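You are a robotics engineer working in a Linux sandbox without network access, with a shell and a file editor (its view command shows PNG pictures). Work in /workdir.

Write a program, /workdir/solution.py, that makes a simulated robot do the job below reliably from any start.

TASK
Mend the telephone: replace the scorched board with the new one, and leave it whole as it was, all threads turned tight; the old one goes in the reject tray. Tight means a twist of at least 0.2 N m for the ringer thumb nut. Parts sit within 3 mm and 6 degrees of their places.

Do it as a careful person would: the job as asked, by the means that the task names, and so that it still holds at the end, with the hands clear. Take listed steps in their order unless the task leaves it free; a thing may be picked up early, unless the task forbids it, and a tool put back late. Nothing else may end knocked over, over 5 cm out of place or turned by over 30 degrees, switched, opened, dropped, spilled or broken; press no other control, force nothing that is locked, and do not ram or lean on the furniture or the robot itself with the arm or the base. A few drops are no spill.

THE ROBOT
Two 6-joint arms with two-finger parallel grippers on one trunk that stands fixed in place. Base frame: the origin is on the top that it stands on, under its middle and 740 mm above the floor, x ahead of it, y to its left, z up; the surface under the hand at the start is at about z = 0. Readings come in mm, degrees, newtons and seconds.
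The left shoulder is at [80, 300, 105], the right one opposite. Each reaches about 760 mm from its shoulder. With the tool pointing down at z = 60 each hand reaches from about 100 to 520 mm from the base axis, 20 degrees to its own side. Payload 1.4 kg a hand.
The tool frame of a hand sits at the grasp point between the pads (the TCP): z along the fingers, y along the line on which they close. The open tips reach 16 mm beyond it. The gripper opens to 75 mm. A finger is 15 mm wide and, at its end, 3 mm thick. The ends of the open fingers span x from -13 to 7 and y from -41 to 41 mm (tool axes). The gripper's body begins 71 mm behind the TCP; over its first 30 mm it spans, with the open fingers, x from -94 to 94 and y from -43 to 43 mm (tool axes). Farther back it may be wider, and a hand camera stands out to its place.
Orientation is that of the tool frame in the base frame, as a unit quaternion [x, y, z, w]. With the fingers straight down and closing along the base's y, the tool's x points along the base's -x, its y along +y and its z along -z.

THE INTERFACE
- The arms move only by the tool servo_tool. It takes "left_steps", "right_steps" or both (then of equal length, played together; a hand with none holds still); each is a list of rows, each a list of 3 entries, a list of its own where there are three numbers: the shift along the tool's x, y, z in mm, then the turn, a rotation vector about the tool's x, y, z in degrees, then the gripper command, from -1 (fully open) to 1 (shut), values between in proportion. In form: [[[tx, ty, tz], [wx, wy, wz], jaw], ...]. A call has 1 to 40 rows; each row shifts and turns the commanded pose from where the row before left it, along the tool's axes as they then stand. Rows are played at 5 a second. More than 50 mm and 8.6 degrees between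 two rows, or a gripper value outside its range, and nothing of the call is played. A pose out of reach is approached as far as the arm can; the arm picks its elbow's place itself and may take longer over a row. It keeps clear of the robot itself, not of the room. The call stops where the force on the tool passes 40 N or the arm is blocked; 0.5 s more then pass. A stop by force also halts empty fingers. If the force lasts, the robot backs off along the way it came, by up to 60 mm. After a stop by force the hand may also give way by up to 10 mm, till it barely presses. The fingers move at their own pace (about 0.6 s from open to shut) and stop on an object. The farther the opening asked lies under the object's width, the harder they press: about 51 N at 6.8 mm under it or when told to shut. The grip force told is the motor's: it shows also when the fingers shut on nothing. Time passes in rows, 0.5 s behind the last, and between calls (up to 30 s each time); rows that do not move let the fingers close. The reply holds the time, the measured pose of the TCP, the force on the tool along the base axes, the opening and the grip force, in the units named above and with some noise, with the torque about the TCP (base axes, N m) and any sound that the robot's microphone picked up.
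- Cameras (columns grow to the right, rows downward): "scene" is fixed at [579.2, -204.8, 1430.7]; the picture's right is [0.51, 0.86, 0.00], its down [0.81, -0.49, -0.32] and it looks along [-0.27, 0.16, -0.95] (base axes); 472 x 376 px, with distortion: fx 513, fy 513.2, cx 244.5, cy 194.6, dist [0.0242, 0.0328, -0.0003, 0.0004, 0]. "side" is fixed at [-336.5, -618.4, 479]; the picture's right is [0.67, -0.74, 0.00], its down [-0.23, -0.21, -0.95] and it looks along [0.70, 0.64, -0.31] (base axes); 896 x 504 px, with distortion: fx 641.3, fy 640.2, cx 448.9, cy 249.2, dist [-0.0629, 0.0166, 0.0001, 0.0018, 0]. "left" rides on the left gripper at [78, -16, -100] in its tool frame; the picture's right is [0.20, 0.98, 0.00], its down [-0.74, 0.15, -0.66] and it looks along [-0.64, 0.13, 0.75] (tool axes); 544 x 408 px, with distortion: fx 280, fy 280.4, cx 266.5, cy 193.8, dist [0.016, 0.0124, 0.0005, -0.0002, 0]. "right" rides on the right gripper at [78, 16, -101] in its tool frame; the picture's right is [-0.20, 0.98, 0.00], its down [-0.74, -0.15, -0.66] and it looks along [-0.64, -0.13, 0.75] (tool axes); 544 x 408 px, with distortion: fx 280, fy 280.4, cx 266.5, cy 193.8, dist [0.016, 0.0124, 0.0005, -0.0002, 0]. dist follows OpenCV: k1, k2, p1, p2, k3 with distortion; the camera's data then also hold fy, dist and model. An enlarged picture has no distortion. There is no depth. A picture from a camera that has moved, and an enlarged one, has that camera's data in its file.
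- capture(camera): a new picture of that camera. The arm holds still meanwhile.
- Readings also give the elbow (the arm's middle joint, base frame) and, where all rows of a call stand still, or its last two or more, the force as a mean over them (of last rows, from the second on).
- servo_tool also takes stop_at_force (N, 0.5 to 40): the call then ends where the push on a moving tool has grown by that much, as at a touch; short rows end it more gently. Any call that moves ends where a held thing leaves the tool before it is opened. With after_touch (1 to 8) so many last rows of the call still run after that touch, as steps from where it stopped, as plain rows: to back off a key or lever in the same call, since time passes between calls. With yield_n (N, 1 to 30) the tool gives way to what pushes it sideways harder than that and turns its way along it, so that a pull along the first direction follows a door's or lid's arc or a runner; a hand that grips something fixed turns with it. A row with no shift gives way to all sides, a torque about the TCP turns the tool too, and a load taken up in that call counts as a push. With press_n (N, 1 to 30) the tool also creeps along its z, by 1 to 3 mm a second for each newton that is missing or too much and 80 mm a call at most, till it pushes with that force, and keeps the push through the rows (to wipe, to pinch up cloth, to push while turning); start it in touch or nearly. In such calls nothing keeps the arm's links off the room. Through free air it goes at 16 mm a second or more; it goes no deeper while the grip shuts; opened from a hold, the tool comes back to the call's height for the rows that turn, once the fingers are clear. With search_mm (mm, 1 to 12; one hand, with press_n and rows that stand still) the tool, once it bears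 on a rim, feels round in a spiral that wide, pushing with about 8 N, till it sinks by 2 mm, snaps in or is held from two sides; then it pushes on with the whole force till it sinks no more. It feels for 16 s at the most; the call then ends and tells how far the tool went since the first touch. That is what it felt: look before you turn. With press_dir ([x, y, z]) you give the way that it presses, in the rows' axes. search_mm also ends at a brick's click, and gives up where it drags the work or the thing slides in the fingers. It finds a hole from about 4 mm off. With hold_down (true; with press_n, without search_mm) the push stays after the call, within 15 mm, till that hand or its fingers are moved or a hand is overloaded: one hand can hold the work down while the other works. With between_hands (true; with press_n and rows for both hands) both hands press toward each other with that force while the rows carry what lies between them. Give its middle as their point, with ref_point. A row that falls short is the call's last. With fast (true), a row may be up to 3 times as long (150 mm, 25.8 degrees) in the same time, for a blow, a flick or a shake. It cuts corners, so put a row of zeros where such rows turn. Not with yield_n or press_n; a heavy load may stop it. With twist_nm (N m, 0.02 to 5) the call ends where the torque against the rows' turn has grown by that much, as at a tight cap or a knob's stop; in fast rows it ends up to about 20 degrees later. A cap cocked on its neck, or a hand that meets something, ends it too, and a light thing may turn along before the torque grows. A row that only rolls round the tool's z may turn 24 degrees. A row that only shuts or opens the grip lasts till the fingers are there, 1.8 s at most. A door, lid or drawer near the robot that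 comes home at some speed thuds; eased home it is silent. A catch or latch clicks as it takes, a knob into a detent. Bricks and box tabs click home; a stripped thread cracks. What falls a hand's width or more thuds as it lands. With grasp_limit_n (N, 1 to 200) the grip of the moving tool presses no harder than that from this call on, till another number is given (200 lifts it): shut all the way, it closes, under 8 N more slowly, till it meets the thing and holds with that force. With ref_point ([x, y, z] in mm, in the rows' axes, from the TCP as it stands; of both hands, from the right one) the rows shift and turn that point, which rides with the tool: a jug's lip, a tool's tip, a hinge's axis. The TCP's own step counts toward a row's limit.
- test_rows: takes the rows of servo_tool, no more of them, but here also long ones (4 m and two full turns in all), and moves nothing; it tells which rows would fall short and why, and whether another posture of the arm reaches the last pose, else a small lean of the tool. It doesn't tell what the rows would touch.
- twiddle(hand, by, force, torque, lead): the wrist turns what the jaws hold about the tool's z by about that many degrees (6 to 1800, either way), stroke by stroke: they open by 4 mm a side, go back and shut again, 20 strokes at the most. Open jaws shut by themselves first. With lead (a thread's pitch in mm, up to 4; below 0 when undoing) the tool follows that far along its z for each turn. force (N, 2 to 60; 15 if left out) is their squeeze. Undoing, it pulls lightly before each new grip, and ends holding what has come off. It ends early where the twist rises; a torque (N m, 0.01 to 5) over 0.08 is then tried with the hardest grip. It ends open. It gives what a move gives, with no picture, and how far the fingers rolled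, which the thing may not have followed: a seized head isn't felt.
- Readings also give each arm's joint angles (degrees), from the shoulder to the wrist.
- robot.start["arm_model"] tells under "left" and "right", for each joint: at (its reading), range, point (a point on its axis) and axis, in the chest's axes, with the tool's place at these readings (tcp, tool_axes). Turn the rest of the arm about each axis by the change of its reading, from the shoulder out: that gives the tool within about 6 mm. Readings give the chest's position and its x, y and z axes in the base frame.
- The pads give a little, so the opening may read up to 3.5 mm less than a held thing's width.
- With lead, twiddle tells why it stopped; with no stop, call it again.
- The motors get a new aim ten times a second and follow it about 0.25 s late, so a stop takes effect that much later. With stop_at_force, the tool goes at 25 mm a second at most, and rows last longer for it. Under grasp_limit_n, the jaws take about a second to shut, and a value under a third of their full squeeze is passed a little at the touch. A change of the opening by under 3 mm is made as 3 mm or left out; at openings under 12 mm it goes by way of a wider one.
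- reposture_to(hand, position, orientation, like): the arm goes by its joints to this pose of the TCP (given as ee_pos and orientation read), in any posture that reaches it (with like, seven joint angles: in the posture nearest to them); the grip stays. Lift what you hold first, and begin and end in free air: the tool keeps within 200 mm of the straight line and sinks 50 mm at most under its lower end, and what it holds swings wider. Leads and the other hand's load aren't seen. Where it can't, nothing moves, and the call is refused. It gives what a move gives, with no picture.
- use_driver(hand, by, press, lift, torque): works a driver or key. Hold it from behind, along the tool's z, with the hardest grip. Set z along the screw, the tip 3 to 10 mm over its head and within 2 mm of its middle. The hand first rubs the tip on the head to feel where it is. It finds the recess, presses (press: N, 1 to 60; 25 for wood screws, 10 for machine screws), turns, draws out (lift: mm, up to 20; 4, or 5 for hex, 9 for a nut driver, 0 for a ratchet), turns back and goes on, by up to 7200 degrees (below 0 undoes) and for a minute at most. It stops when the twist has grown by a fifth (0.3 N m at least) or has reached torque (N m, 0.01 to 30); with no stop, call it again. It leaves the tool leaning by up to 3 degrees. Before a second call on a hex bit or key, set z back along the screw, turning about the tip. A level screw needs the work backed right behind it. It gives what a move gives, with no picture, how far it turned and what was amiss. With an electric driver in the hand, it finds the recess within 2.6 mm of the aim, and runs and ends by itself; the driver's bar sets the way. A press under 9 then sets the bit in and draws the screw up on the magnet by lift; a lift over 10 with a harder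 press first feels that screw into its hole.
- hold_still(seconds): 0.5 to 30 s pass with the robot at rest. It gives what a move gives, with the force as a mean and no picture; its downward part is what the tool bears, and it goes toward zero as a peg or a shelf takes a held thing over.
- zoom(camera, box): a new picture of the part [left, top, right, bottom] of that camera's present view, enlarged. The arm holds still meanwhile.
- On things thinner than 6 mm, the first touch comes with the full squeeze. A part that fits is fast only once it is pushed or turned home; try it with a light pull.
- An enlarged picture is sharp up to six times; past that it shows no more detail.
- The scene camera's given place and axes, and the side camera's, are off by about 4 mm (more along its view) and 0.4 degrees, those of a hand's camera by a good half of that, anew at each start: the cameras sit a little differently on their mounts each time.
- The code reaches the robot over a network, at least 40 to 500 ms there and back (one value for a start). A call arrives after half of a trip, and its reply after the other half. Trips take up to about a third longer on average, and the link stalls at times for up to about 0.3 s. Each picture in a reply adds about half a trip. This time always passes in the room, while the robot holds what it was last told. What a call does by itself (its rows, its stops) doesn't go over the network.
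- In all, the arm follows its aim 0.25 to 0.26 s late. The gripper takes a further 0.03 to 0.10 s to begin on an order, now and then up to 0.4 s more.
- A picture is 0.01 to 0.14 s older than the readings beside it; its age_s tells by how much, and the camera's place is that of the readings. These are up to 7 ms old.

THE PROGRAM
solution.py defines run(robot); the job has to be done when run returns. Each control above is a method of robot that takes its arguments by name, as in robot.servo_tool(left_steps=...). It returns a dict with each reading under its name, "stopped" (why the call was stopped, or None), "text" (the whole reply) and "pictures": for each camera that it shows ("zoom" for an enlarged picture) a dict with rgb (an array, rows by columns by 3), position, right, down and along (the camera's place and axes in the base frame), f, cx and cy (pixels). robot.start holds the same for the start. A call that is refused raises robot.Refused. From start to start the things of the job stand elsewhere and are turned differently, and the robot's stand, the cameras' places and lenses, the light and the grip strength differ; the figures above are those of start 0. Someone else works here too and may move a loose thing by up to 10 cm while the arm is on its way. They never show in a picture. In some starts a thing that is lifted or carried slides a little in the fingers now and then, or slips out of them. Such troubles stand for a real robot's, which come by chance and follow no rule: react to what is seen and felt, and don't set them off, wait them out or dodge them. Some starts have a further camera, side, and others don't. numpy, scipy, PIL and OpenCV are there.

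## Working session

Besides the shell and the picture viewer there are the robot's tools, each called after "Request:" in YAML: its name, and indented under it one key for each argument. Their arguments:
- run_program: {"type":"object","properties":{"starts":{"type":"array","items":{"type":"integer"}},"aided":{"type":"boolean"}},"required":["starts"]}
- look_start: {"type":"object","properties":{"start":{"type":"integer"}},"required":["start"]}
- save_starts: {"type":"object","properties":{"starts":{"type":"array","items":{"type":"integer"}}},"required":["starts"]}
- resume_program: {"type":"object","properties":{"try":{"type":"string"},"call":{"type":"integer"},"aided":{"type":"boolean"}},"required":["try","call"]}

Start 0 reads:
time: 0.0
left_ee_pos: [395.3, 296.9, 120.4]
left_orientation: [0.0, 1.0, -0.002, -0.009]
left_force: [-0.4, -0.7, -0.5]
left_ft_torque: [0.0, -0.01, 0.01]
left_opening: 75.0
left_finger_force: 0.1
left_joint angles: [0.4, 25.1, 0.0, 75.2, 80.8, 89.8, 0.4]
left_elbow: [192.0, 299.1, 344.1]
right_ee_pos: [396.6, -296.8, 122.0]
right_orientation: [0.001, 1.0, 0.003, -0.013]
right_force: [0.1, 0.3, 0.1]
right_ft_torque: [-0.01, 0.02, -0.03]
right_opening: 75.0
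right_finger_force: 0.1
right_joint angles: [0.4, 25.9, 0.0, 73.7, 82.0, 89.7, 0.5]
right_elbow: [195.1, -299.3, 343.1]
chest position: [0.0, -0.2, 105.1]
chest axes: [[1.0, 0.0, 0.0], [0.0, 1.0, 0.0], [0.0, 0.0, 1.0]]
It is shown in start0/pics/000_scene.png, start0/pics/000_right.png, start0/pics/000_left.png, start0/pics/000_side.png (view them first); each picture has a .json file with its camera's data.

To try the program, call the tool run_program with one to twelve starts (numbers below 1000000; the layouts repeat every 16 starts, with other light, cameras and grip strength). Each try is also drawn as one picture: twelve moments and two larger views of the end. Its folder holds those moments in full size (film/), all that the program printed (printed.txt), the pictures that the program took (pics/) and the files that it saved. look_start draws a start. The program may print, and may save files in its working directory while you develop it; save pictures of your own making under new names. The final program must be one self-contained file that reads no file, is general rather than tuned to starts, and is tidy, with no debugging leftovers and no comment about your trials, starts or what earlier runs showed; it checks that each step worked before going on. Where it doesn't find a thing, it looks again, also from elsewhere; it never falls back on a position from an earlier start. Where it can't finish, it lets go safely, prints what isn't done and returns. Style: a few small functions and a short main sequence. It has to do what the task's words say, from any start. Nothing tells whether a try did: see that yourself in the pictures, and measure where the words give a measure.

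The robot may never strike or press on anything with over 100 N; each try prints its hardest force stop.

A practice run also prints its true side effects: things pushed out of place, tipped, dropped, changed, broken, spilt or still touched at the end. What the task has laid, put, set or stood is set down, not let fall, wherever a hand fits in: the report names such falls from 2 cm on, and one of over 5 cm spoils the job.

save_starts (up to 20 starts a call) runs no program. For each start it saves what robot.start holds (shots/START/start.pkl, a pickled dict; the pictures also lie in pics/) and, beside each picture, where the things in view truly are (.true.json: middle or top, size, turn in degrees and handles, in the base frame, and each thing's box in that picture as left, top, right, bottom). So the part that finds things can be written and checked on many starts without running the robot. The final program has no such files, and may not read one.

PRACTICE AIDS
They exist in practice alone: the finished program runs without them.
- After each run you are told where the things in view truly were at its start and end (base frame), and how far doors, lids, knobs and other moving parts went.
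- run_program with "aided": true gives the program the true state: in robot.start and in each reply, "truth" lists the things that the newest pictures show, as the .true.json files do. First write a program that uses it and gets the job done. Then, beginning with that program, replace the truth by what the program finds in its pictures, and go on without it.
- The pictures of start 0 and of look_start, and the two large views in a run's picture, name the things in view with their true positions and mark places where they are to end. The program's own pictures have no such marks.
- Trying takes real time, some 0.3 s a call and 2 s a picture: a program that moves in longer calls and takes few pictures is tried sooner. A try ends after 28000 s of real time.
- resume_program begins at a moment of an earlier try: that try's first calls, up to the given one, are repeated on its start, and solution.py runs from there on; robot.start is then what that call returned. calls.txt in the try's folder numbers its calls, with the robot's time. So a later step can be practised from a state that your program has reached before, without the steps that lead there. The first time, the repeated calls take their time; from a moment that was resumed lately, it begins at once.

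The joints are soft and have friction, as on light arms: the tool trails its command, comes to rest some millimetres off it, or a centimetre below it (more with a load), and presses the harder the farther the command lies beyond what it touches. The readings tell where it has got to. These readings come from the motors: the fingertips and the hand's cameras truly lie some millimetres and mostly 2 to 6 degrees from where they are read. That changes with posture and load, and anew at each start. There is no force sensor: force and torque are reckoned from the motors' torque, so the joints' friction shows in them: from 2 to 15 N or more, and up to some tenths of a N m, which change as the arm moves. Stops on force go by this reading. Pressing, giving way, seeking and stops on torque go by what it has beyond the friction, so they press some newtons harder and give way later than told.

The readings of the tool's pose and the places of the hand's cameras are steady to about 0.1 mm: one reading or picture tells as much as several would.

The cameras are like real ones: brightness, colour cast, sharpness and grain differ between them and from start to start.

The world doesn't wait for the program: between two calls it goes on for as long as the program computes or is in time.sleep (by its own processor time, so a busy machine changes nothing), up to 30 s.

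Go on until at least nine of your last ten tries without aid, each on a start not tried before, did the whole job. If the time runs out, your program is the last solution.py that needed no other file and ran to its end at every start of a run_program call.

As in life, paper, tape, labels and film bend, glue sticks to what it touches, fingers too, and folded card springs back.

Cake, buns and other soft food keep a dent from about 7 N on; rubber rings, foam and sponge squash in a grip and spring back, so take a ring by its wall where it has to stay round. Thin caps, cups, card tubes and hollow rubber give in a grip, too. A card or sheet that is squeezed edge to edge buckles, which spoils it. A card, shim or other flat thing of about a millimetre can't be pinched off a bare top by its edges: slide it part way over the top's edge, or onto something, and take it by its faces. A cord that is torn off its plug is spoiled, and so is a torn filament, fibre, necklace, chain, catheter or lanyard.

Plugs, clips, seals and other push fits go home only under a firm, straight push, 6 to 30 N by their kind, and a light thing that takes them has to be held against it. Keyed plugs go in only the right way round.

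```bash
cd /workdir; ls -laR . | head -50; for f in start0/pics/*.json; do echo $f; cat $f; echo; done; nproc; free -g; python3 -c "import numpy, scipy, cv2, PIL; print(numpy.__version__, scipy.__version__, cv2.__version__)"; pip list 2>/dev/null
```

```text
.:
total 16
drwxr-xr-x  4 agent agent 4096 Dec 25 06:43 .
drwxr-xr-x 22 root  root  4096 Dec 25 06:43 ..
drwxr-xr-x  2 agent agent 4096 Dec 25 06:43 pics
drwxr-xr-x  3 agent agent 4096 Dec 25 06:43 start0

./pics:
total 8
drwxr-xr-x 2 agent agent 4096 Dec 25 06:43 .
drwxr-xr-x 4 agent agent 4096 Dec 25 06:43 ..

./start0:
total 12
drwxr-xr-x 3 agent agent 4096 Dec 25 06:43 .
drwxr-xr-x 4 agent agent 4096 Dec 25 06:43 ..
drwxr-xr-x 2 agent agent 4096 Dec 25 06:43 pics

./start0/pics:
total 1460
drwxr-xr-x 2 agent agent   4096 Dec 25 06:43 .
drwxr-xr-x 3 agent agent   4096 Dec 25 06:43 ..
-rw-r--r-- 1 agent agent    271 Jan  1  1970 000_left.json
-rw-r--r-- 1 agent agent 261316 Jan  1  1970 000_left.png
-rw-r--r-- 1 agent agent    273 Jan  1  1970 000_right.json
-rw-r--r-- 1 agent agent 333560 Jan  1  1970 000_right.png
-rw-r--r-- 1 agent agent    273 Jan  1  1970 000_scene.json
-rw-r--r-- 1 agent agent 293766 Jan  1  1970 000_scene.png
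-rw-r--r-- 1 agent agent    275 Jan  1  1970 000_side.json
-rw-r--r-- 1 agent agent 574121 Jan  1  1970 000_side.png
start0/pics/000_left.json
{"position": [317.6, 280.6, 222.3], "right": [-0.2028, 0.9792, -0.0014], "down": [0.75, 0.1563, 0.6427], "along": [0.6296, 0.1292, -0.7661], "f": 280.0, "cx": 266.5, "cy": 193.8, "fy": 280.4, "dist": [0.016, 0.0124, 0.0005, -0.0002, 0], "model": "radial", "age_s": 0.032}
start0/pics/000_right.json
{"position": [321.6, -281.0, 224.7], "right": [0.2051, 0.9787, -0.0019], "down": [0.755, -0.1569, 0.6366], "along": [0.6228, -0.132, -0.7711], "f": 280.0, "cx": 266.5, "cy": 193.8, "fy": 280.4, "dist": [0.016, 0.0124, 0.0005, -0.0002, 0], "model": "radial", "age_s": 0.022}
start0/pics/000_scene.json
{"position": [579.2, -204.8, 1430.7], "right": [0.5129, 0.8584, 0.0], "down": [0.8142, -0.4865, -0.3167], "along": [-0.2719, 0.1625, -0.9485], "f": 513.0, "cx": 244.5, "cy": 194.6, "fy": 513.2, "dist": [0.0242, 0.0328, -0.0003, 0.0004, 0], "model": "radial", "age_s": 0.03}
start0/pics/000_side.json
{"position": [-336.5, -618.4, 479.0], "right": [0.6717, -0.7409, 0.0], "down": [-0.2326, -0.2108, -0.9495], "along": [0.7034, 0.6377, -0.3139], "f": 641.3, "cx": 448.9, "cy": 249.2, "fy": 640.2, "dist": [-0.0629, 0.0166, 0.0001, 0.0018, 0], "model": "radial", "age_s": 0.023}
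2
               total        used        free      shared  buff/cache   available
Mem:               3           0           3           0           0           3
Swap:              0           0           0
2.3.5 1.16.1 4.12.0
```

View /workdir/start0/pics/000_scene.png

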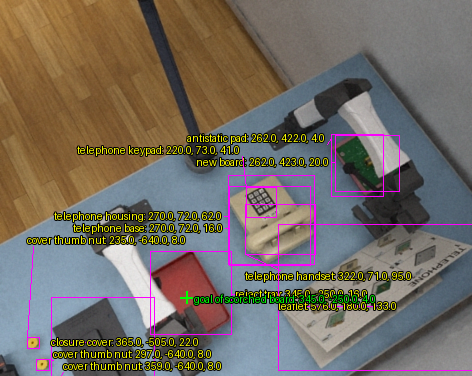

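View /workdir/start0/pics/000_side.png

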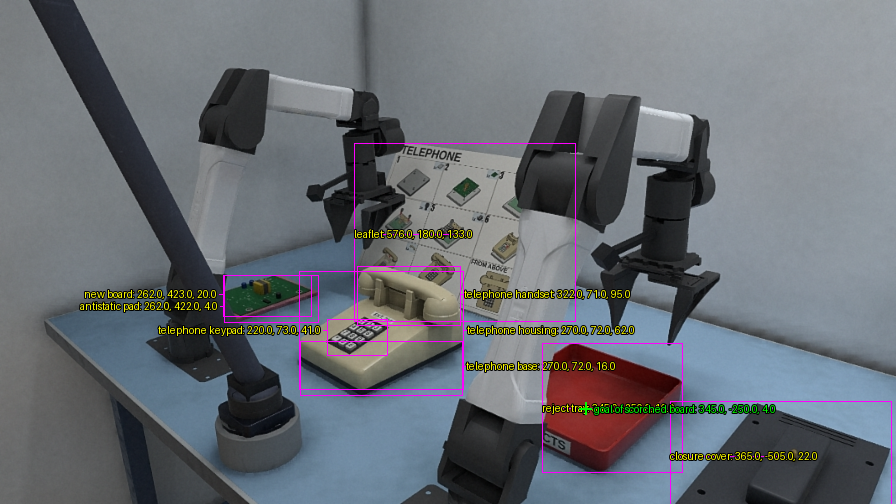

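View /workdir/start0/pics/000_left.png

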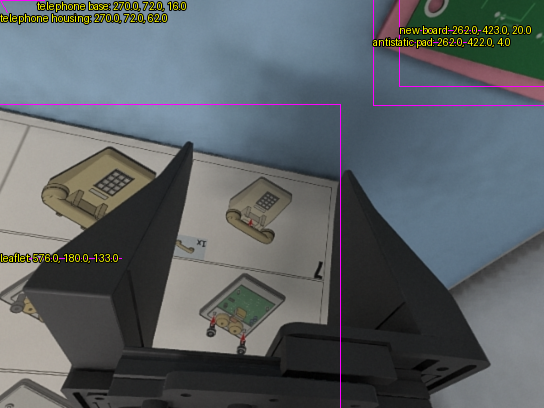

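View /workdir/start0/pics/000_right.png

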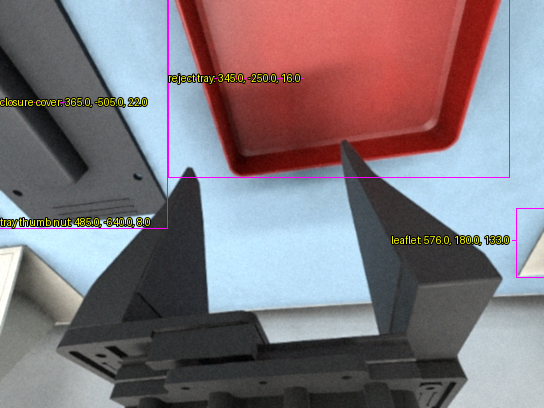

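Request:
save_starts:
  starts: [0,1,2,3,4,5,6,7,8,9,10,11,12,13,14,15]

```text
shots/0: start.pkl, pics/000_scene.true.json, pics/000_right.true.json, pics/000_left.true.json, pics/000_side.true.json
shots/1: start.pkl, pics/000_scene.true.json, pics/000_right.true.json, pics/000_left.true.json, pics/000_side.true.json
shots/2: start.pkl, pics/000_scene.true.json, pics/000_right.true.json, pics/000_left.true.json, pics/000_side.true.json
shots/3: start.pkl, pics/000_scene.true.json, pics/000_right.true.json, pics/000_left.true.json, pics/000_side.true.json
shots/4: start.pkl, pics/000_scene.true.json, pics/000_right.true.json, pics/000_left.true.json, pics/000_side.true.json
shots/5: start.pkl, pics/000_scene.true.json, pics/000_right.true.json, pics/000_left.true.json, pics/000_side.true.json
shots/6: start.pkl, pics/000_scene.true.json, pics/000_right.true.json, pics/000_left.true.json, pics/000_side.true.json
shots/7: start.pkl, pics/000_scene.true.json, pics/000_right.true.json, pics/000_left.true.json, pics/000_side.true.json
shots/8: start.pkl, pics/000_scene.true.json, pics/000_right.true.json, pics/000_left.true.json, pics/000_side.true.json
shots/9: start.pkl, pics/000_scene.true.json, pics/000_right.true.json, pics/000_left.true.json, pics/000_side.true.json
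shots/10: start.pkl, pics/000_scene.true.json, pics/000_right.true.json, pics/000_left.true.json, pics/000_side.true.json
shots/11: start.pkl, pics/000_scene.true.json, pics/000_right.true.json, pics/000_left.true.json, pics/000_side.true.json
shots/12: start.pkl, pics/000_scene.true.json, pics/000_right.true.json, pics/000_left.true.json, pics/000_side.true.json
shots/13: start.pkl, pics/000_scene.true.json, pics/000_right.true.json, pics/000_left.true.json, pics/000_side.true.json
shots/14: start.pkl, pics/000_scene.true.json, pics/000_right.true.json, pics/000_left.true.json, pics/000_side.true.json
shots/15: start.pkl, pics/000_scene.true.json, pics/000_right.true.json, pics/000_left.true.json, pics/000_side.true.json
```

```bash
cd /workdir; ls shots/0 shots/0/pics; cat shots/0/pics/000_scene.true.json; echo; python3 -c "
import pickle
s=pickle.load(open('shots/0/start.pkl','rb'))
for k,v in s.items():
    if k=='pictures':
        for c,p in v.items(): print(c,{a:(b if a!='rgb' else b.shape) for a,b in p.items()})
    else: print(k,':',v)
"
```

```text
shots/0:
pics
start.pkl

shots/0/pics:
000_left.json
000_left.png
000_left.true.json
000_right.json
000_right.png
000_right.true.json
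000_scene.json
000_scene.png
000_scene.true.json
000_side.json
000_side.png
000_side.true.json
{"time_s": 0.0, "things": [{"name": "telephone base", "centre": [270.0, 72.0, 16.0], "size": [156.0, 216.0, 32.0], "yaw": -91.0, "tilt": 0, "foot_top_z": [0.0, 32.0], "box": [229, 186, 310, 265]}, {"name": "new board", "centre": [262.0, 423.0, 20.0], "size": [124.0, 160.0, 24.0], "yaw": -88.0, "tilt": 0, "foot_top_z": [8.0, 32.0], "box": [335, 135, 399, 191]}, {"name": "telephone keypad", "centre": [220.0, 73.0, 41.0], "size": [122.0, 74.0, 43.0], "yaw": -91.0, "tilt": 0, "foot_top_z": [20.0, 63.0], "box": [246, 187, 276, 217]}, {"name": "telephone handset", "centre": [322.0, 71.0, 95.0], "size": [214.0, 56.0, 47.0], "yaw": -91.0, "tilt": 0, "foot_top_z": [71.0, 118.0], "box": [245, 204, 315, 254]}, {"name": "telephone housing", "centre": [270.0, 72.0, 62.0], "size": [156.0, 216.0, 99.0], "yaw": -91.0, "tilt": 0, "foot_top_z": [12.0, 111.0], "box": [228, 175, 314, 264]}, {"name": "reject tray", "top": [345.0, -250.0, 4.0], "size": [174.0, 214.0], "yaw": -90.0}, {"name": "reject tray", "centre": [345.0, -250.0, 16.0], "size": [180.0, 220.0, 32.0], "yaw": -90.0, "tilt": 0, "foot_top_z": [0.0, 32.0], "box": [150, 251, 231, 334]}, {"name": "leaflet", "centre": [576.0, 180.0, 133.0], "size": [420.0, 193.0, 265.0], "yaw": -87.0, "tilt": 0, "foot_top_z": [0.0, 265.0], "box": [278, 224, 474, 370]}, {"name": "antistatic pad", "centre": [262.0, 422.0, 4.0], "size": [140.0, 180.0, 8.0], "yaw": -91.0, "tilt": 0, "foot_top_z": [0.0, 8.0], "box": [331, 134, 383, 196]}, {"name": "closure cover", "centre": [365.0, -505.0, 22.0], "size": [280.0, 160.0, 43.0], "yaw": 0.0, "tilt": 0, "foot_top_z": [0.0, 43.0], "box": [51, 297, 154, 391]}, {"name": "cover thumb nut", "centre": [359.0, -640.0, 8.0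], "size": [28.0, 28.0, 16.0], "yaw": 90.0, "tilt": 0, "foot_top_z": [0.0, 16.0], "box": [46, 380, 59, 391]}, {"name": "tray thumb nut", "centre": [485.0, -640.0, 8.0], "size": [28.0, 28.0, 16.0], "yaw": 90.0, "tilt": 0, "foot_top_z": [0.0, 16.0]}, {"name": "cover thumb nut", "centre": [297.0, -640.0, 8.0], "size": [28.0, 28.0, 16.0], "yaw": 90.0, "tilt": 0, "foot_top_z": [0.0, 16.0], "box": [36, 359, 49, 370]}, {"name": "cover thumb nut", "centre": [235.0, -640.0, 8.0], "size": [28.0, 28.0, 16.0], "yaw": 90.0, "tilt": 0, "foot_top_z": [0.0, 16.0], "box": [27, 337, 39, 348]}]}
stopped : None
text : time: 0.0
left_ee_pos: [395.3, 296.9, 120.4]
left_orientation: [0.0, 1.0, -0.002, -0.009]
left_force: [-0.4, -0.7, -0.5]
left_ft_torque: [0.0, -0.01, 0.01]
left_opening: 75.0
left_finger_force: 0.1
left_joint angles: [0.4, 25.1, 0.0, 75.2, 80.8, 89.8, 0.4]
left_elbow: [192.0, 299.1, 344.1]
right_ee_pos: [396.6, -296.8, 122.0]
right_orientation: [0.001, 1.0, 0.003, -0.013]
right_force: [0.1, 0.3, 0.1]
right_ft_torque: [-0.01, 0.02, -0.03]
right_opening: 75.0
right_finger_force: 0.1
right_joint angles: [0.4, 25.9, 0.0, 73.7, 82.0, 89.7, 0.5]
right_elbow: [195.1, -299.3, 343.1]
chest position: [0.0, -0.2, 105.1]
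chest axes: [[1.0, 0.0, 0.0], [0.0, 1.0, 0.0], [0.0, 0.0, 1.0]]
time : 0.0
left_ee_pos : [395.3, 296.9, 120.4]
left_orientation : [0.0, 1.0, -0.002, -0.009]
left_force : [-0.4, -0.7, -0.5]
left_ft_torque : [0.0, -0.01, 0.01]
left_opening : 75.0
left_finger_force : 0.1
left_joint angles : [0.4, 25.1, 0.0, 75.2, 80.8, 89.8, 0.4]
left_elbow : [192.0, 299.1, 344.1]
right_ee_pos : [396.6, -296.8, 122.0]
right_orientation : [0.001, 1.0, 0.003, -0.013]
right_force : [0.1, 0.3, 0.1]
right_ft_torque : [-0.01, 0.02, -0.03]
right_opening : 75.0
right_finger_force : 0.1
right_joint angles : [0.4, 25.9, 0.0, 73.7, 82.0, 89.7, 0.5]
right_elbow : [195.1, -299.3, 343.1]
chest position : [0.0, -0.2, 105.1]
chest axes : [[1.0, 0.0, 0.0], [0.0, 1.0, 0.0], [0.0, 0.0, 1.0]]
scene {'position': array([ 579.2, -204.8, 1430.7]), 'right': array([0.5129, 0.8584, 0.    ]), 'down': array([ 0.8142, -0.4865, -0.3167]), 'along': array([-0.2719,  0.1625, -0.9485]), 'f': 513.0, 'cx': 244.5, 'cy': 194.6, 'fy': 513.2, 'dist': array([ 0.0242,  0.0328, -0.0003,  0.0004,  0.    ]), 'model': 'radial', 'age_s': 0.03, 'rgb': (376, 472, 3)}
right {'position': array([ 321.6, -281. ,  224.7]), 'right': array([ 0.2051,  0.9787, -0.0019]), 'down': array([ 0.755 , -0.1569,  0.6366]), 'along': array([ 0.6228, -0.132 , -0.7711]), 'f': 280.0, 'cx': 266.5, 'cy': 193.8, 'fy': 280.4, 'dist': array([ 0.016 ,  0.0124,  0.0005, -0.0002,  0.    ]), 'model': 'radial', 'age_s': 0.022, 'rgb': (408, 544, 3)}
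left {'position': array([317.6, 280.6, 222.3]), 'right': array([-0.2028,  0.9792, -0.0014]), 'down': array([0.75  , 0.1563, 0.6427]), 'along': array([ 0.6296,  0.1292, -0.7661]), 'f': 280.0, 'cx': 266.5, 'cy': 193.8, 'fy': 280.4, 'dist': array([ 0.016 ,  0.0124,  0.0005, -0.0002,  0.    ]), 'model': 'radial', 'age_s': 0.032, 'rgb': (408, 544, 3)}
side {'position': array([-336.5, -618.4,  479. ]), 'right': array([ 0.6717, -0.7409,  0.    ]), 'down': array([-0.2326, -0.2108, -0.9495]), 'along': array([ 0.7034,  0.6377, -0.3139]), 'f': 641.3, 'cx': 448.9, 'cy': 249.2, 'fy': 640.2, 'dist': array([-0.0629,  0.0166,  0.0001,  0.0018,  0.    ]), 'model': 'radial', 'age_s': 0.023, 'rgb': (504, 896, 3)}
arm_model : {'left': {'at': [0.39, 25.05, 0.0, 75.19, 80.82, 89.78, 0.4], 'range': [[-148.0, 173.0], [-88.0, 118.0], [0.0, 0.0], [2.0, 175.0], [-88.0, 88.0], [2.0, 178.0], [-118.0, 118.0]], 'point': [[60.0, 300.0, -40.9], [80.0, 299.8, 0.0], [80.0, 299.8, 0.0], [191.8, 299.1, 239.2], [443.5, 297.4, 254.7], [481.7, 297.1, 180.0], [441.5, 297.3, 145.4]], 'axis': [[0.0, 0.0, -1.0], [0.0068, 1.0, 0.0], [0.0, 0.0, 0.0], [0.0068, 1.0, 0.0], [0.0068, 1.0, 0.0], [0.9998, -0.0068, -0.0185], [0.0186, 0.0038, 0.9998]], 'slides': [False, False, False, False, False, False, False], 'tcp': [395.1, 296.8, 15.3], 'tool_axes': [[-0.9998, -0.0002, 0.0186], [-0.0003, 1.0, -0.0038], [-0.0186, -0.0038, -0.9998]]}, 'right': {'at': [0.38, 25.9, 0.0, 73.68, 81.96, 89.71, 0.48], 'range': [[-148.0, 173.0], [-88.0, 118.0], [0.0, 0.0], [2.0, 175.0], [-88.0, 88.0], [2.0, 178.0], [-118.0, 118.0]], 'point': [[60.0, -300.0, -40.9], [80.0, -299.8, 0.0], [80.0, -299.8, 0.0], [195.3, -299.1, 237.5], [446.9, -297.4, 255.9], [484.4, -297.2, 180.9], [443.9, -297.3, 146.6]], 'axis': [[0.0, 0.0, 1.0], [-0.0067, 1.0, 0.0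], [0.0, 0.0, 0.0], [-0.0067, 1.0, 0.0], [-0.0067, 1.0, 0.0], [-0.9996, -0.0067, 0.027], [-0.027, 0.0048, -0.9996]], 'slides': [False, False, False, False, False, False, False], 'tcp': [396.4, -296.6, 16.9], 'tool_axes': [[-0.9996, 0.0017, 0.027], [0.0018, 1.0, 0.0048], [-0.027, 0.0048, -0.9996]]}}
```

```bash
cd /workdir; python3 -c "
from PIL import Image
W=Image.new('RGB',(472*4,376*4))
for i in range(16):
    im=Image.open(f'shots/{i}/pics/000_scene.png'); print(im.size)
    W.paste(im,((i%4)*472,(i//4)*376))
W.save('/tmp/scenes.png')
"
```

```text
(472, 376)
(472, 376)
(472, 376)
(472, 376)
(472, 376)
(472, 376)
(472, 376)
(472, 376)
(472, 376)
(472, 376)
(472, 376)
(472, 376)
(472, 376)
(472, 376)
(472, 376)
(472, 376)
```

View /tmp/scenes.png

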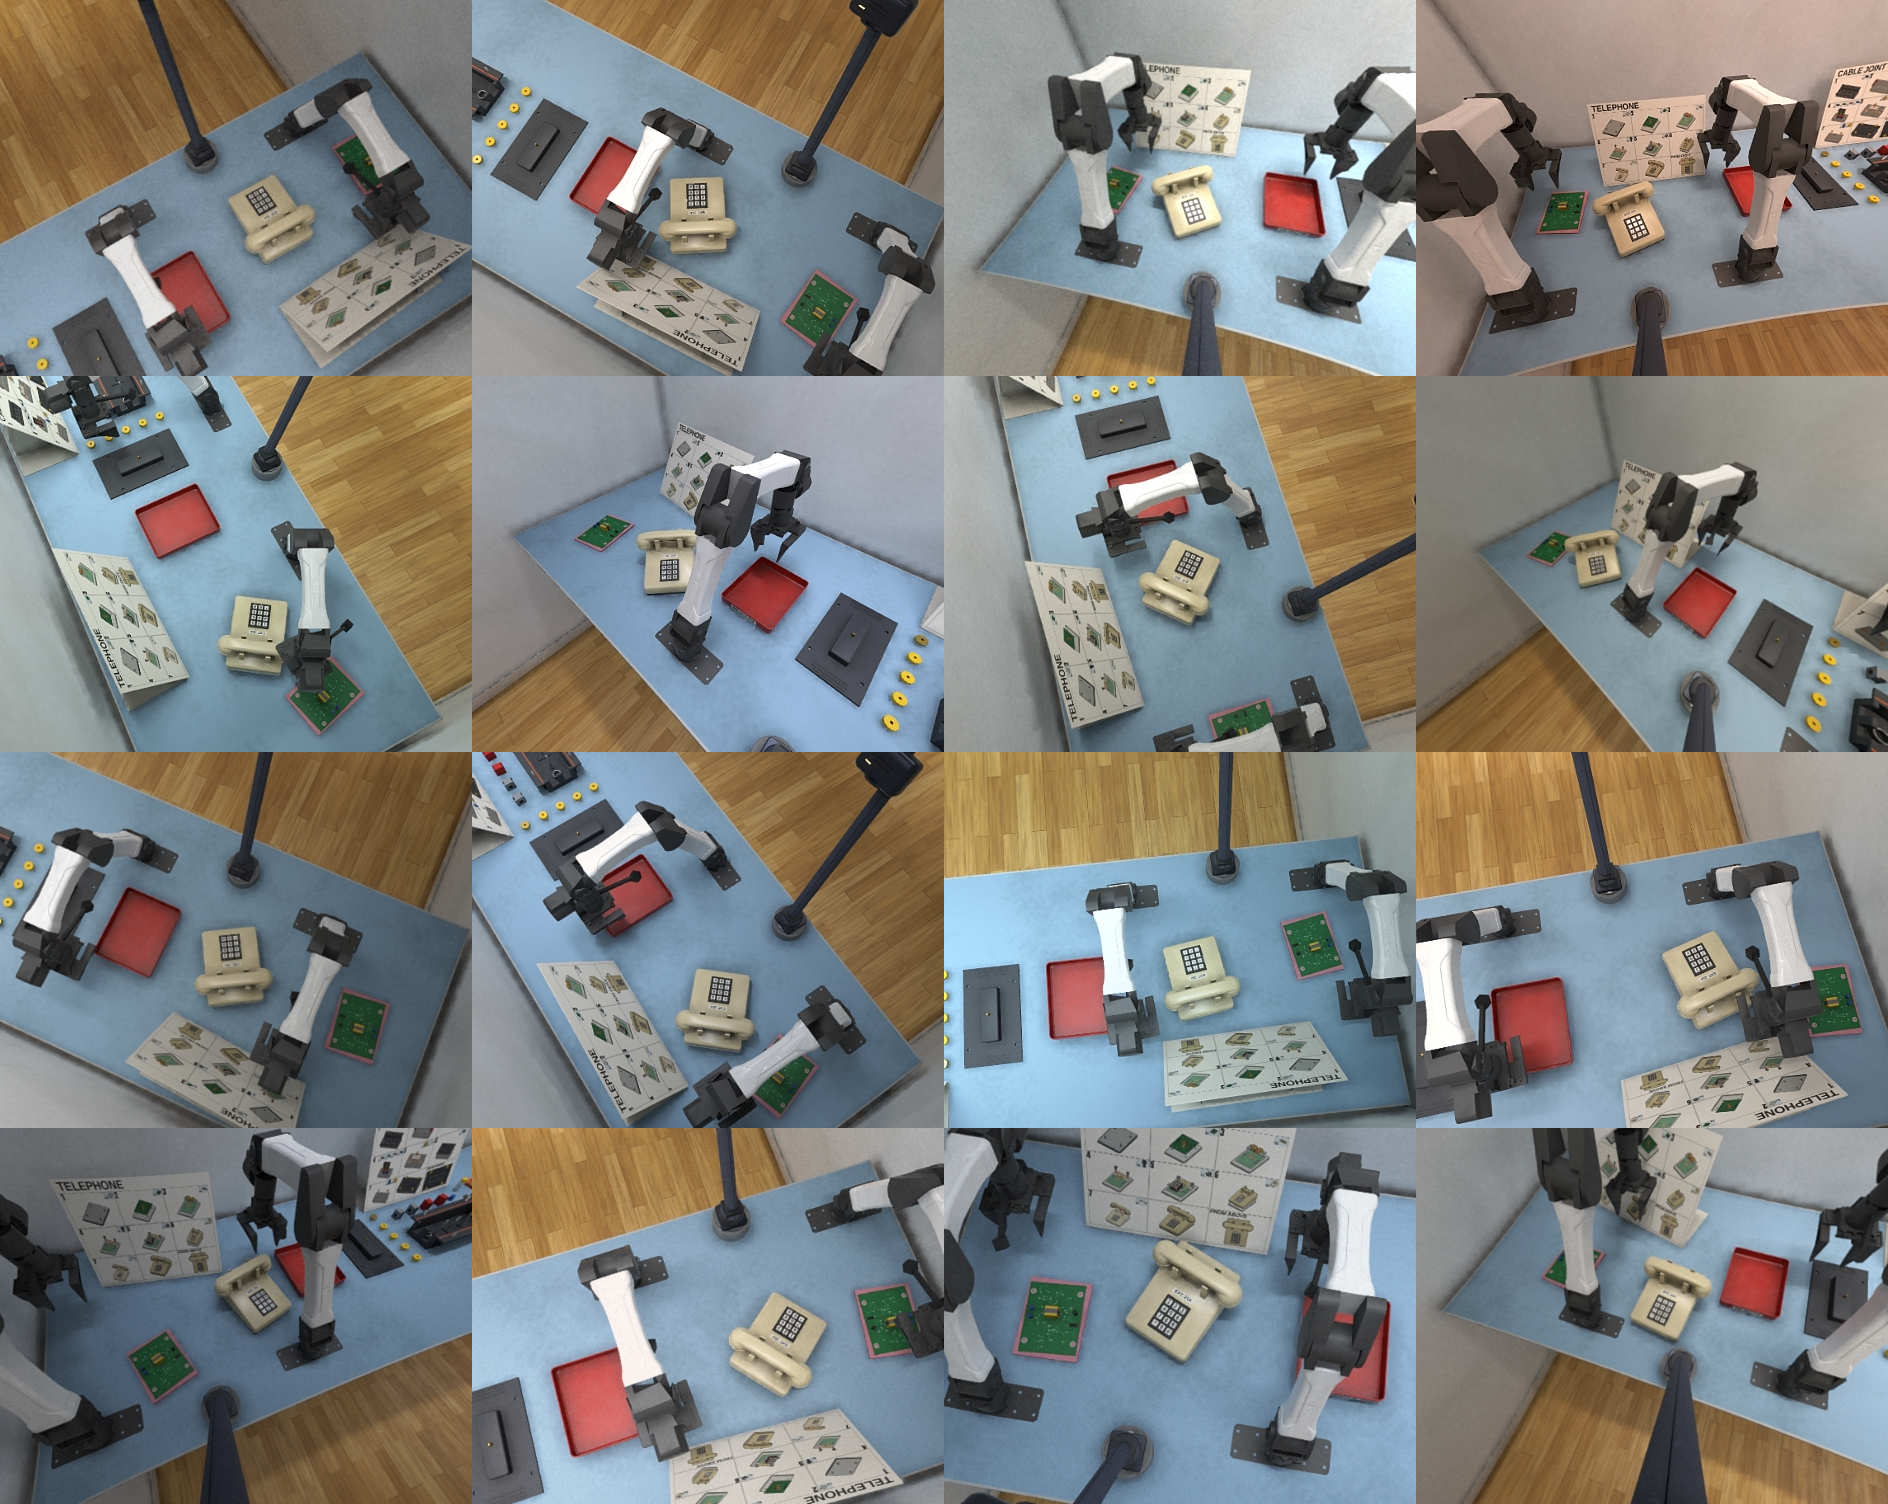

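```bash
cd /workdir; python3 -c "
import json,glob,pickle
for i in range(16):
    s=pickle.load(open(f'shots/{i}/start.pkl','rb'))
    T={}
    for f in glob.glob(f'shots/{i}/pics/*.true.json'):
        for t in json.load(open(f))['things']:
            if 'centre' in t: T[t['name']]=t
    print('---',i,'L',s['left_ee_pos'],'R',s['right_ee_pos'],'chest',s['chest position'], 'L0',s['arm_model']['left']['point'][0],'R0',s['arm_model']['right']['point'][0])
    print('   cams',{k:(v['position'].tolist(),v['rgb'].shape[:2],v['f']) for k,v in s.items() if isinstance(v,dict) and 'rgb' in v} or s['pictures'].keys())
    for n in ['telephone base','new board','antistatic pad','reject tray','leaflet','closure cover']:
        if n in T: print('   ',n,T[n]['centre'],T[n]['yaw'],T[n]['size'])
    print('   others',[n for n in T if n not in ['telephone base','new board','antistatic pad','reject tray','leaflet','closure cover']])
"
```

```text
--- 0 L [395.3, 296.9, 120.4] R [396.6, -296.8, 122.0] chest [0.0, -0.2, 105.1] L0 [60.0, 300.0, -40.9] R0 [60.0, -300.0, -40.9]
   cams dict_keys(['scene', 'right', 'left', 'side'])
    telephone base [270.0, 72.0, 16.0] -91.0 [156.0, 216.0, 32.0]
    new board [262.0, 423.0, 20.0] -88.0 [124.0, 160.0, 24.0]
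    antistatic pad [262.0, 422.0, 4.0] -91.0 [140.0, 180.0, 8.0]
    reject tray [345.0, -250.0, 16.0] -90.0 [180.0, 220.0, 32.0]
    leaflet [576.0, 180.0, 133.0] -87.0 [420.0, 193.0, 265.0]
    closure cover [365.0, -505.0, 22.0] 0.0 [280.0, 160.0, 43.0]
   others ['telephone keypad', 'telephone handset', 'telephone housing', 'cover thumb nut', 'tray thumb nut']
--- 1 L [397.4, 296.6, 124.7] R [399.3, -297.2, 127.7] chest [0.0, -0.1, 105.0] L0 [60.0, 300.0, -40.9] R0 [60.0, -300.0, -40.9]
   cams dict_keys(['scene', 'right', 'left', 'side'])
    telephone base [264.0, -190.0, 16.0] -58.0 [156.0, 216.0, 32.0]
    new board [330.0, 234.0, 20.0] -95.0 [124.0, 160.0, 24.0]
    antistatic pad [330.0, 234.0, 4.0] -98.0 [140.0, 180.0, 8.0]
    reject tray [295.0, -450.0, 16.0] -90.0 [180.0, 220.0, 32.0]
    leaflet [520.0, -111.0, 133.0] -87.0 [420.0, 193.0, 265.0]
    closure cover [315.0, -705.0, 22.0] 0.0 [280.0, 160.0, 43.0]
   others ['telephone keypad', 'telephone handset', 'telephone housing']
--- 2 L [397.5, 296.3, 108.9] R [398.4, -296.3, 121.6] chest [0.0, -0.0, 105.0] L0 [60.0, 300.0, -40.9] R0 [60.0, -300.0, -40.9]
   cams dict_keys(['scene', 'right', 'left', 'side'])
    telephone base [266.0, 94.0, 16.0] -58.0 [156.0, 216.0, 32.0]
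    new board [282.0, 376.0, 20.0] -98.0 [124.0, 160.0, 24.0]
    antistatic pad [282.0, 376.0, 4.0] -101.0 [140.0, 180.0, 8.0]
    reject tray [345.0, -250.0, 16.0] -90.0 [180.0, 220.0, 32.0]
    leaflet [614.0, 170.0, 133.0] -86.0 [420.0, 193.0, 265.0]
    closure cover [365.0, -505.0, 22.0] 0.0 [280.0, 160.0, 43.0]
   others ['telephone keypad', 'telephone handset', 'telephone housing', 'cover thumb nut', 'tray thumb nut']
--- 3 L [396.4, 296.7, 116.6] R [396.5, -296.6, 122.1] chest [-0.1, -0.1, 104.9] L0 [60.0, 300.0, -40.9] R0 [60.0, -300.0, -40.9]
   cams dict_keys(['scene', 'right', 'left', 'side'])
    telephone base [278.0, 29.0, 16.0] -73.0 [156.0, 216.0, 32.0]
    new board [365.0, 269.0, 20.0] -95.0 [124.0, 160.0, 24.0]
    antistatic pad [365.0, 269.0, 4.0] -98.0 [140.0, 180.0, 8.0]
    reject tray [345.0, -450.0, 16.0] -90.0 [180.0, 220.0, 32.0]
    leaflet [556.0, -81.0, 133.0] -90.0 [420.0, 193.0, 265.0]
    closure cover [365.0, -705.0, 22.0] 0.0 [280.0, 160.0, 43.0]
   others ['telephone keypad', 'telephone handset', 'telephone housing']
--- 4 L [189.2, 625.6, 118.2] R [397.1, -296.8, 122.2] chest [-0.0, 0.0, 105.0] L0 [60.0, 300.0, -40.9] R0 [60.0, -300.0, -40.9]
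   cams dict_keys(['scene', 'right', 'left', 'side'])
    telephone base [290.0, 490.0, 16.0] -34.0 [156.0, 216.0, 32.0]
    new board [198.0, 726.0, 20.0] -74.0 [124.0, 160.0, 24.0]
    antistatic pad [198.0, 725.0, 4.0] -77.0 [140.0, 180.0, 8.0]
    reject tray [345.0, 50.0, 16.0] -90.0 [180.0, 220.0, 32.0]
    leaflet [629.0, -540.0, 133.0] -90.0 [420.0, 193.0, 265.0]
    closure cover [365.0, -205.0, 22.0] 0.0 [280.0, 160.0, 43.0]
   others ['telephone keypad', 'telephone handset', 'telephone housing', 'cover thumb nut', 'tray thumb nut']
--- 5 L [397.0, 296.8, 117.1] R [395.9, -296.7, 122.5] chest [0.0, -0.1, 104.8] L0 [60.0, 300.0, -40.9] R0 [60.0, -300.0, -40.9]
   cams dict_keys(['scene', 'right', 'left', 'side'])
    telephone base [225.0, 547.0, 16.0] -44.0 [156.0, 216.0, 32.0]
    new board [181.0, 888.0, 20.0] -75.0 [124.0, 160.0, 24.0]
    reject tray [345.0, 250.0, 16.0] -90.0 [180.0, 220.0, 32.0]
    leaflet [629.0, -340.0, 133.0] -90.0 [420.0, 193.0, 265.0]
   others ['telephone keypad', 'telephone handset', 'telephone housing', 'cover thumb nut', 'tray thumb nut', 'earth link', 'desiccant cartridge', 'splice tray']
--- 6 L [396.0, 296.7, 116.2] R [396.4, -296.8, 121.9] chest [0.0, -0.1, 104.8] L0 [60.0, 300.0, -40.9] R0 [60.0, -300.0, -40.9]
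   cams dict_keys(['scene', 'right', 'left', 'side'])
    telephone base [315.0, -154.0, 16.0] -40.0 [156.0, 216.0, 32.0]
    new board [254.0, 299.0, 20.0] -87.0 [124.0, 160.0, 24.0]
    antistatic pad [254.0, 299.0, 4.0] -90.0 [140.0, 180.0, 8.0]
    reject tray [345.0, -450.0, 16.0] -90.0 [180.0, 220.0, 32.0]
    leaflet [618.0, -45.0, 133.0] -86.0 [420.0, 193.0, 265.0]
    closure cover [365.0, -705.0, 22.0] 0.0 [280.0, 160.0, 43.0]
   others ['telephone keypad', 'telephone handset', 'telephone housing']
--- 7 L [387.1, 220.7, 126.2] R [396.4, -296.5, 122.0] chest [0.0, 0.2, 105.1] L0 [60.0, 300.0, -40.9] R0 [60.0, -300.0, -40.9]
   cams dict_keys(['scene', 'right', 'left', 'side'])
    telephone base [126.0, 576.0, 16.0] -33.0 [156.0, 216.0, 32.0]
    new board [57.0, 805.0, 20.0] -73.0 [124.0, 160.0, 24.0]
    reject tray [245.0, 150.0, 16.0] -90.0 [180.0, 220.0, 32.0]
    leaflet [414.0, 505.0, 133.0] -89.0 [420.0, 193.0, 265.0]
    closure cover [265.0, -105.0, 22.0] 0.0 [280.0, 160.0, 43.0]
   others ['telephone keypad', 'telephone handset', 'telephone housing', 'tray thumb nut', 'cover thumb nut']
--- 8 L [396.7, 296.8, 117.1] R [396.8, -296.5, 121.6] chest [0.0, -0.0, 105.0] L0 [60.0, 300.0, -40.9] R0 [60.0, -300.0, -40.9]
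   cams dict_keys(['scene', 'right', 'left', 'side'])
    telephone base [276.0, 91.0, 16.0] -60.0 [156.0, 216.0, 32.0]
    new board [283.0, 481.0, 20.0] -82.0 [124.0, 160.0, 24.0]
    antistatic pad [283.0, 481.0, 4.0] -85.0 [140.0, 180.0, 8.0]
    reject tray [295.0, -200.0, 16.0] -90.0 [180.0, 220.0, 32.0]
    leaflet [571.0, 194.0, 133.0] -94.0 [420.0, 193.0, 265.0]
    closure cover [315.0, -455.0, 22.0] 0.0 [280.0, 160.0, 43.0]
   others ['telephone keypad', 'telephone handset', 'telephone housing', 'scorched board', 'cover thumb nut', 'tray thumb nut']
--- 9 L [396.5, 296.5, 116.4] R [397.6, -296.3, 121.6] chest [-0.1, -0.0, 105.1] L0 [60.0, 300.0, -40.9] R0 [60.0, -300.0, -40.9]
   cams dict_keys(['scene', 'right', 'left', 'side'])
    telephone base [320.0, 93.0, 16.0] -43.0 [156.0, 216.0, 32.0]
    new board [283.0, 334.0, 20.0] -72.0 [124.0, 160.0, 24.0]
    antistatic pad [283.0, 334.0, 4.0] -75.0 [140.0, 180.0, 8.0]
    reject tray [345.0, -350.0, 16.0] -90.0 [180.0, 220.0, 32.0]
    leaflet [590.0, 4.0, 133.0] -92.0 [420.0, 193.0, 265.0]
    closure cover [365.0, -605.0, 22.0] 0.0 [280.0, 160.0, 43.0]
   others ['telephone keypad', 'telephone handset', 'telephone housing']
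--- 10 L [398.5, 296.2, 115.7] R [398.9, -296.9, 129.4] chest [0.1, -0.1, 105.0] L0 [60.0, 300.0, -40.9] R0 [60.0, -300.0, -40.9]
   cams dict_keys(['scene', 'right', 'left', 'side'])
    telephone base [327.0, -112.0, 16.0] -82.0 [156.0, 216.0, 32.0]
    new board [264.0, 233.0, 20.0] -79.0 [124.0, 160.0, 24.0]
    antistatic pad [264.0, 233.0, 4.0] -82.0 [140.0, 180.0, 8.0]
    reject tray [345.0, -450.0, 16.0] -90.0 [180.0, 220.0, 32.0]
    leaflet [583.0, -16.0, 133.0] -88.0 [420.0, 193.0, 265.0]
    closure cover [365.0, -705.0, 22.0] 0.0 [280.0, 160.0, 43.0]
   others ['telephone keypad', 'telephone handset', 'telephone housing']
--- 11 L [397.1, 296.7, 116.1] R [396.7, -296.3, 121.9] chest [-0.1, 0.2, 105.1] L0 [60.0, 300.0, -40.9] R0 [60.0, -300.0, -40.9]
   cams dict_keys(['scene', 'right', 'left', 'side'])
    telephone base [312.0, 204.0, 16.0] -76.0 [156.0, 216.0, 32.0]
    new board [422.0, 503.0, 20.0] -93.0 [124.0, 160.0, 24.0]
    antistatic pad [421.0, 503.0, 4.0] -96.0 [140.0, 180.0, 8.0]
    reject tray [345.0, -250.0, 16.0] -90.0 [180.0, 220.0, 32.0]
    leaflet [592.0, 164.0, 133.0] -85.0 [420.0, 193.0, 265.0]
    closure cover [365.0, -505.0, 22.0] 0.0 [280.0, 160.0, 43.0]
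   others ['telephone keypad', 'telephone handset', 'telephone housing', 'cover thumb nut', 'tray thumb nut']
--- 12 L [396.1, 297.0, 117.1] R [396.6, -296.9, 122.2] chest [-0.0, 0.1, 105.0] L0 [60.0, 300.0, -40.9] R0 [60.0, -300.0, -40.9]
   cams dict_keys(['scene', 'right', 'left', 'side'])
    telephone base [289.0, -208.0, 16.0] -74.0 [156.0, 216.0, 32.0]
    new board [181.0, 125.0, 20.0] -71.0 [124.0, 160.0, 24.0]
    antistatic pad [181.0, 125.0, 4.0] -74.0 [140.0, 180.0, 8.0]
    reject tray [345.0, -450.0, 16.0] -90.0 [180.0, 220.0, 32.0]
    leaflet [582.0, 33.0, 133.0] -102.0 [420.0, 193.0, 265.0]
    closure cover [365.0, -705.0, 22.0] 0.0 [280.0, 160.0, 43.0]
   others ['telephone keypad', 'telephone handset', 'telephone housing']
--- 13 L [397.8, 296.9, 125.8] R [398.5, -297.3, 126.9] chest [-0.0, 0.1, 104.9] L0 [60.0, 300.0, -40.9] R0 [60.0, -300.0, -40.9]
   cams dict_keys(['scene', 'right', 'left', 'side'])
    telephone base [350.0, 4.0, 16.0] -141.0 [156.0, 216.0, 32.0]
    new board [378.0, 294.0, 20.0] -97.0 [124.0, 160.0, 24.0]
    antistatic pad [378.0, 294.0, 4.0] -100.0 [140.0, 180.0, 8.0]
    reject tray [345.0, -450.0, 16.0] -90.0 [180.0, 220.0, 32.0]
    leaflet [623.0, -125.0, 133.0] -94.0 [420.0, 193.0, 265.0]
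    closure cover [365.0, -705.0, 22.0] 0.0 [280.0, 160.0, 43.0]
   others ['telephone keypad', 'telephone handset', 'telephone housing']
--- 14 L [396.0, 296.7, 116.7] R [396.8, -297.3, 121.6] chest [-0.0, 0.1, 105.1] L0 [60.0, 300.0, -40.9] R0 [60.0, -300.0, -40.9]
   cams dict_keys(['scene', 'right', 'left', 'side'])
    telephone base [326.0, -52.0, 16.0] -115.0 [156.0, 216.0, 32.0]
    new board [248.0, 221.0, 20.0] -85.0 [124.0, 160.0, 24.0]
    antistatic pad [248.0, 221.0, 4.0] -88.0 [140.0, 180.0, 8.0]
    reject tray [295.0, -400.0, 16.0] -90.0 [180.0, 220.0, 32.0]
    leaflet [576.0, -8.0, 133.0] -90.0 [420.0, 193.0, 265.0]
    closure cover [315.0, -655.0, 22.0] 0.0 [280.0, 160.0, 43.0]
   others ['telephone keypad', 'telephone handset', 'telephone housing', 'scorched board']
--- 15 L [397.7, 296.0, 105.3] R [396.9, -297.1, 123.3] chest [-0.2, -0.1, 105.2] L0 [60.0, 300.0, -40.9] R0 [60.0, -300.0, -40.9]
   cams dict_keys(['scene', 'right', 'left', 'side'])
    telephone base [187.0, 91.0, 16.0] -98.0 [156.0, 216.0, 32.0]
    new board [219.0, 440.0, 20.0] -95.0 [124.0, 160.0, 24.0]
    antistatic pad [219.0, 439.0, 4.0] -98.0 [140.0, 180.0, 8.0]
    reject tray [345.0, -150.0, 16.0] -90.0 [180.0, 220.0, 32.0]
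    leaflet [554.0, 292.0, 133.0] -104.0 [420.0, 193.0, 265.0]
    closure cover [365.0, -405.0, 22.0] 0.0 [280.0, 160.0, 43.0]
   others ['telephone keypad', 'telephone handset', 'telephone housing', 'scorched board', 'cover thumb nut', 'tray thumb nut']
```

```bash
cd /workdir; python3 -c "
import json
for i in (3,12,14,2):
  for c in ('scene','side'):
    for t in json.load(open(f'shots/{i}/pics/000_{c}.true.json'))['things']:
        if t['name'] in('leaflet','telephone housing','new board','scorched board'): print(i,c,t)
"
cat > solution.py <<'E'
import numpy as np
from PIL import Image
def run(robot):
    print(robot.start.keys())
    print(robot.start['truth'])
    for i,b in enumerate([[165,90,300,190],[170,95,235,145],[225,90,295,145],[175,140,240,190],[225,135,295,185],[170,180,250,260],[115,188,180,240]]):
        r=robot.zoom(camera='scene',box=b)
        p=r['pictures']['zoom']
        print({k:(v if k!='rgb' else v.shape) for k,v in p.items()}, r.keys())
        Image.fromarray(p['rgb']).save(f'z{i}.png')
E
```

```text
3 scene {'name': 'new board', 'centre': [365.0, 269.0, 20.0], 'size': [124.0, 160.0, 24.0], 'yaw': -95.0, 'tilt': 0, 'foot_top_z': [8.0, 32.0], 'box': [124, 191, 169, 231]}
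3 scene {'name': 'telephone housing', 'centre': [278.0, 29.0, 62.0], 'size': [156.0, 216.0, 99.0], 'yaw': -73.0, 'tilt': 0, 'foot_top_z': [12.0, 111.0], 'box': [188, 183, 249, 257]}
3 scene {'name': 'leaflet', 'centre': [556.0, -81.0, 133.0], 'size': [420.0, 193.0, 265.0], 'yaw': -90.0, 'tilt': 0, 'foot_top_z': [0.0, 265.0], 'box': [171, 94, 289, 187]}
3 side {'name': 'new board', 'centre': [365.0, 269.0, 20.0], 'size': [124.0, 160.0, 24.0], 'yaw': -95.0, 'tilt': 0, 'foot_top_z': [8.0, 32.0], 'box': [430, 232, 490, 245]}
3 side {'name': 'telephone housing', 'centre': [278.0, 29.0, 62.0], 'size': [156.0, 216.0, 99.0], 'yaw': -73.0, 'tilt': 0, 'foot_top_z': [12.0, 111.0], 'box': [382, 218, 489, 281]}
3 side {'name': 'leaflet', 'centre': [556.0, -81.0, 133.0], 'size': [420.0, 193.0, 265.0], 'yaw': -90.0, 'tilt': 0, 'foot_top_z': [0.0, 265.0], 'box': [502, 165, 640, 321]}
12 scene {'name': 'new board', 'centre': [181.0, 125.0, 20.0], 'size': [124.0, 160.0, 24.0], 'yaw': -71.0, 'tilt': 0, 'foot_top_z': [8.0, 32.0], 'box': [128, 203, 194, 272]}
12 scene {'name': 'telephone housing', 'centre': [289.0, -208.0, 62.0], 'size': [156.0, 216.0, 99.0], 'yaw': -74.0, 'tilt': 0, 'foot_top_z': [12.0, 111.0], 'box': [216, 130, 292, 205]}
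12 scene {'name': 'leaflet', 'centre': [582.0, 33.0, 133.0], 'size': [420.0, 193.0, 265.0], 'yaw': -102.0, 'tilt': 0, 'foot_top_z': [0.0, 265.0], 'box': [47, 36, 223, 159]}
12 side {'name': 'new board', 'centre': [181.0, 125.0, 20.0], 'size': [124.0, 160.0, 24.0], 'yaw': -71.0, 'tilt': 0, 'foot_top_z': [8.0, 32.0], 'box': [256, 260, 331, 294]}
12 side {'name': 'telephone housing', 'centre': [289.0, -208.0, 62.0], 'size': [156.0, 216.0, 99.0], 'yaw': -74.0, 'tilt': 0, 'foot_top_z': [12.0, 111.0], 'box': [396, 249, 482, 331]}
12 side {'name': 'leaflet', 'centre': [582.0, 33.0, 133.0], 'size': [420.0, 193.0, 265.0], 'yaw': -102.0, 'tilt': 0, 'foot_top_z': [0.0, 265.0], 'box': [369, 133, 522, 271]}
14 scene {'name': 'new board', 'centre': [248.0, 221.0, 20.0], 'size': [124.0, 160.0, 24.0], 'yaw': -85.0, 'tilt': 0, 'foot_top_z': [8.0, 32.0], 'box': [74, 153, 142, 228]}
14 scene {'name': 'telephone housing', 'centre': [326.0, -52.0, 62.0], 'size': [156.0, 216.0, 99.0], 'yaw': -115.0, 'tilt': 0, 'foot_top_z': [12.0, 111.0], 'box': [181, 113, 296, 234]}
14 scene {'name': 'scorched board', 'centre': [331.0, -54.0, 30.0], 'size': [124.0, 160.0, 24.0], 'yaw': -115.0, 'tilt': 0, 'foot_top_z': [18.0, 42.0], 'box': [206, 167, 247, 194]}
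14 scene {'name': 'leaflet', 'centre': [576.0, -8.0, 133.0], 'size': [420.0, 193.0, 265.0], 'yaw': -90.0, 'tilt': 0, 'foot_top_z': [0.0, 265.0], 'box': [136, -1, 353, 127]}
14 side {'name': 'new board', 'centre': [248.0, 221.0, 20.0], 'size': [124.0, 160.0, 24.0], 'yaw': -85.0, 'tilt': 0, 'foot_top_z': [8.0, 32.0], 'box': [356, 221, 411, 248]}
14 side {'name': 'telephone housing', 'centre': [326.0, -52.0, 62.0], 'size': [156.0, 216.0, 99.0], 'yaw': -115.0, 'tilt': 0, 'foot_top_z': [12.0, 111.0], 'box': [366, 215, 512, 304]}
14 side {'name': 'scorched board', 'centre': [331.0, -54.0, 30.0], 'size': [124.0, 160.0, 24.0], 'yaw': -115.0, 'tilt': 0, 'foot_top_z': [18.0, 42.0]}
14 side {'name': 'leaflet', 'centre': [576.0, -8.0, 133.0], 'size': [420.0, 193.0, 265.0], 'yaw': -90.0, 'tilt': 0, 'foot_top_z': [0.0, 265.0], 'box': [488, 96, 688, 317]}
2 scene {'name': 'new board', 'centre': [282.0, 376.0, 20.0], 'size': [124.0, 160.0, 24.0], 'yaw': -98.0, 'tilt': 0, 'foot_top_z': [8.0, 32.0], 'box': [162, 167, 195, 210]}
2 scene {'name': 'telephone housing', 'centre': [266.0, 94.0, 62.0], 'size': [156.0, 216.0, 99.0], 'yaw': -58.0, 'tilt': 0, 'foot_top_z': [12.0, 111.0], 'box': [215, 166, 278, 238]}
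2 scene {'name': 'leaflet', 'centre': [614.0, 170.0, 133.0], 'size': [420.0, 193.0, 265.0], 'yaw': -86.0, 'tilt': 0, 'foot_top_z': [0.0, 265.0], 'box': [191, 62, 307, 157]}
2 side {'name': 'new board', 'centre': [282.0, 376.0, 20.0], 'size': [124.0, 160.0, 24.0], 'yaw': -98.0, 'tilt': 0, 'foot_top_z': [8.0, 32.0], 'box': [255, 273, 348, 304]}
2 side {'name': 'telephone housing', 'centre': [266.0, 94.0, 62.0], 'size': [156.0, 216.0, 99.0], 'yaw': -58.0, 'tilt': 0, 'foot_top_z': [12.0, 111.0], 'box': [300, 261, 447, 362]}
2 side {'name': 'leaflet', 'centre': [614.0, 170.0, 133.0], 'size': [420.0, 193.0, 265.0], 'yaw': -86.0, 'tilt': 0, 'foot_top_z': [0.0, 265.0], 'box': [406, 141, 620, 321]}
```

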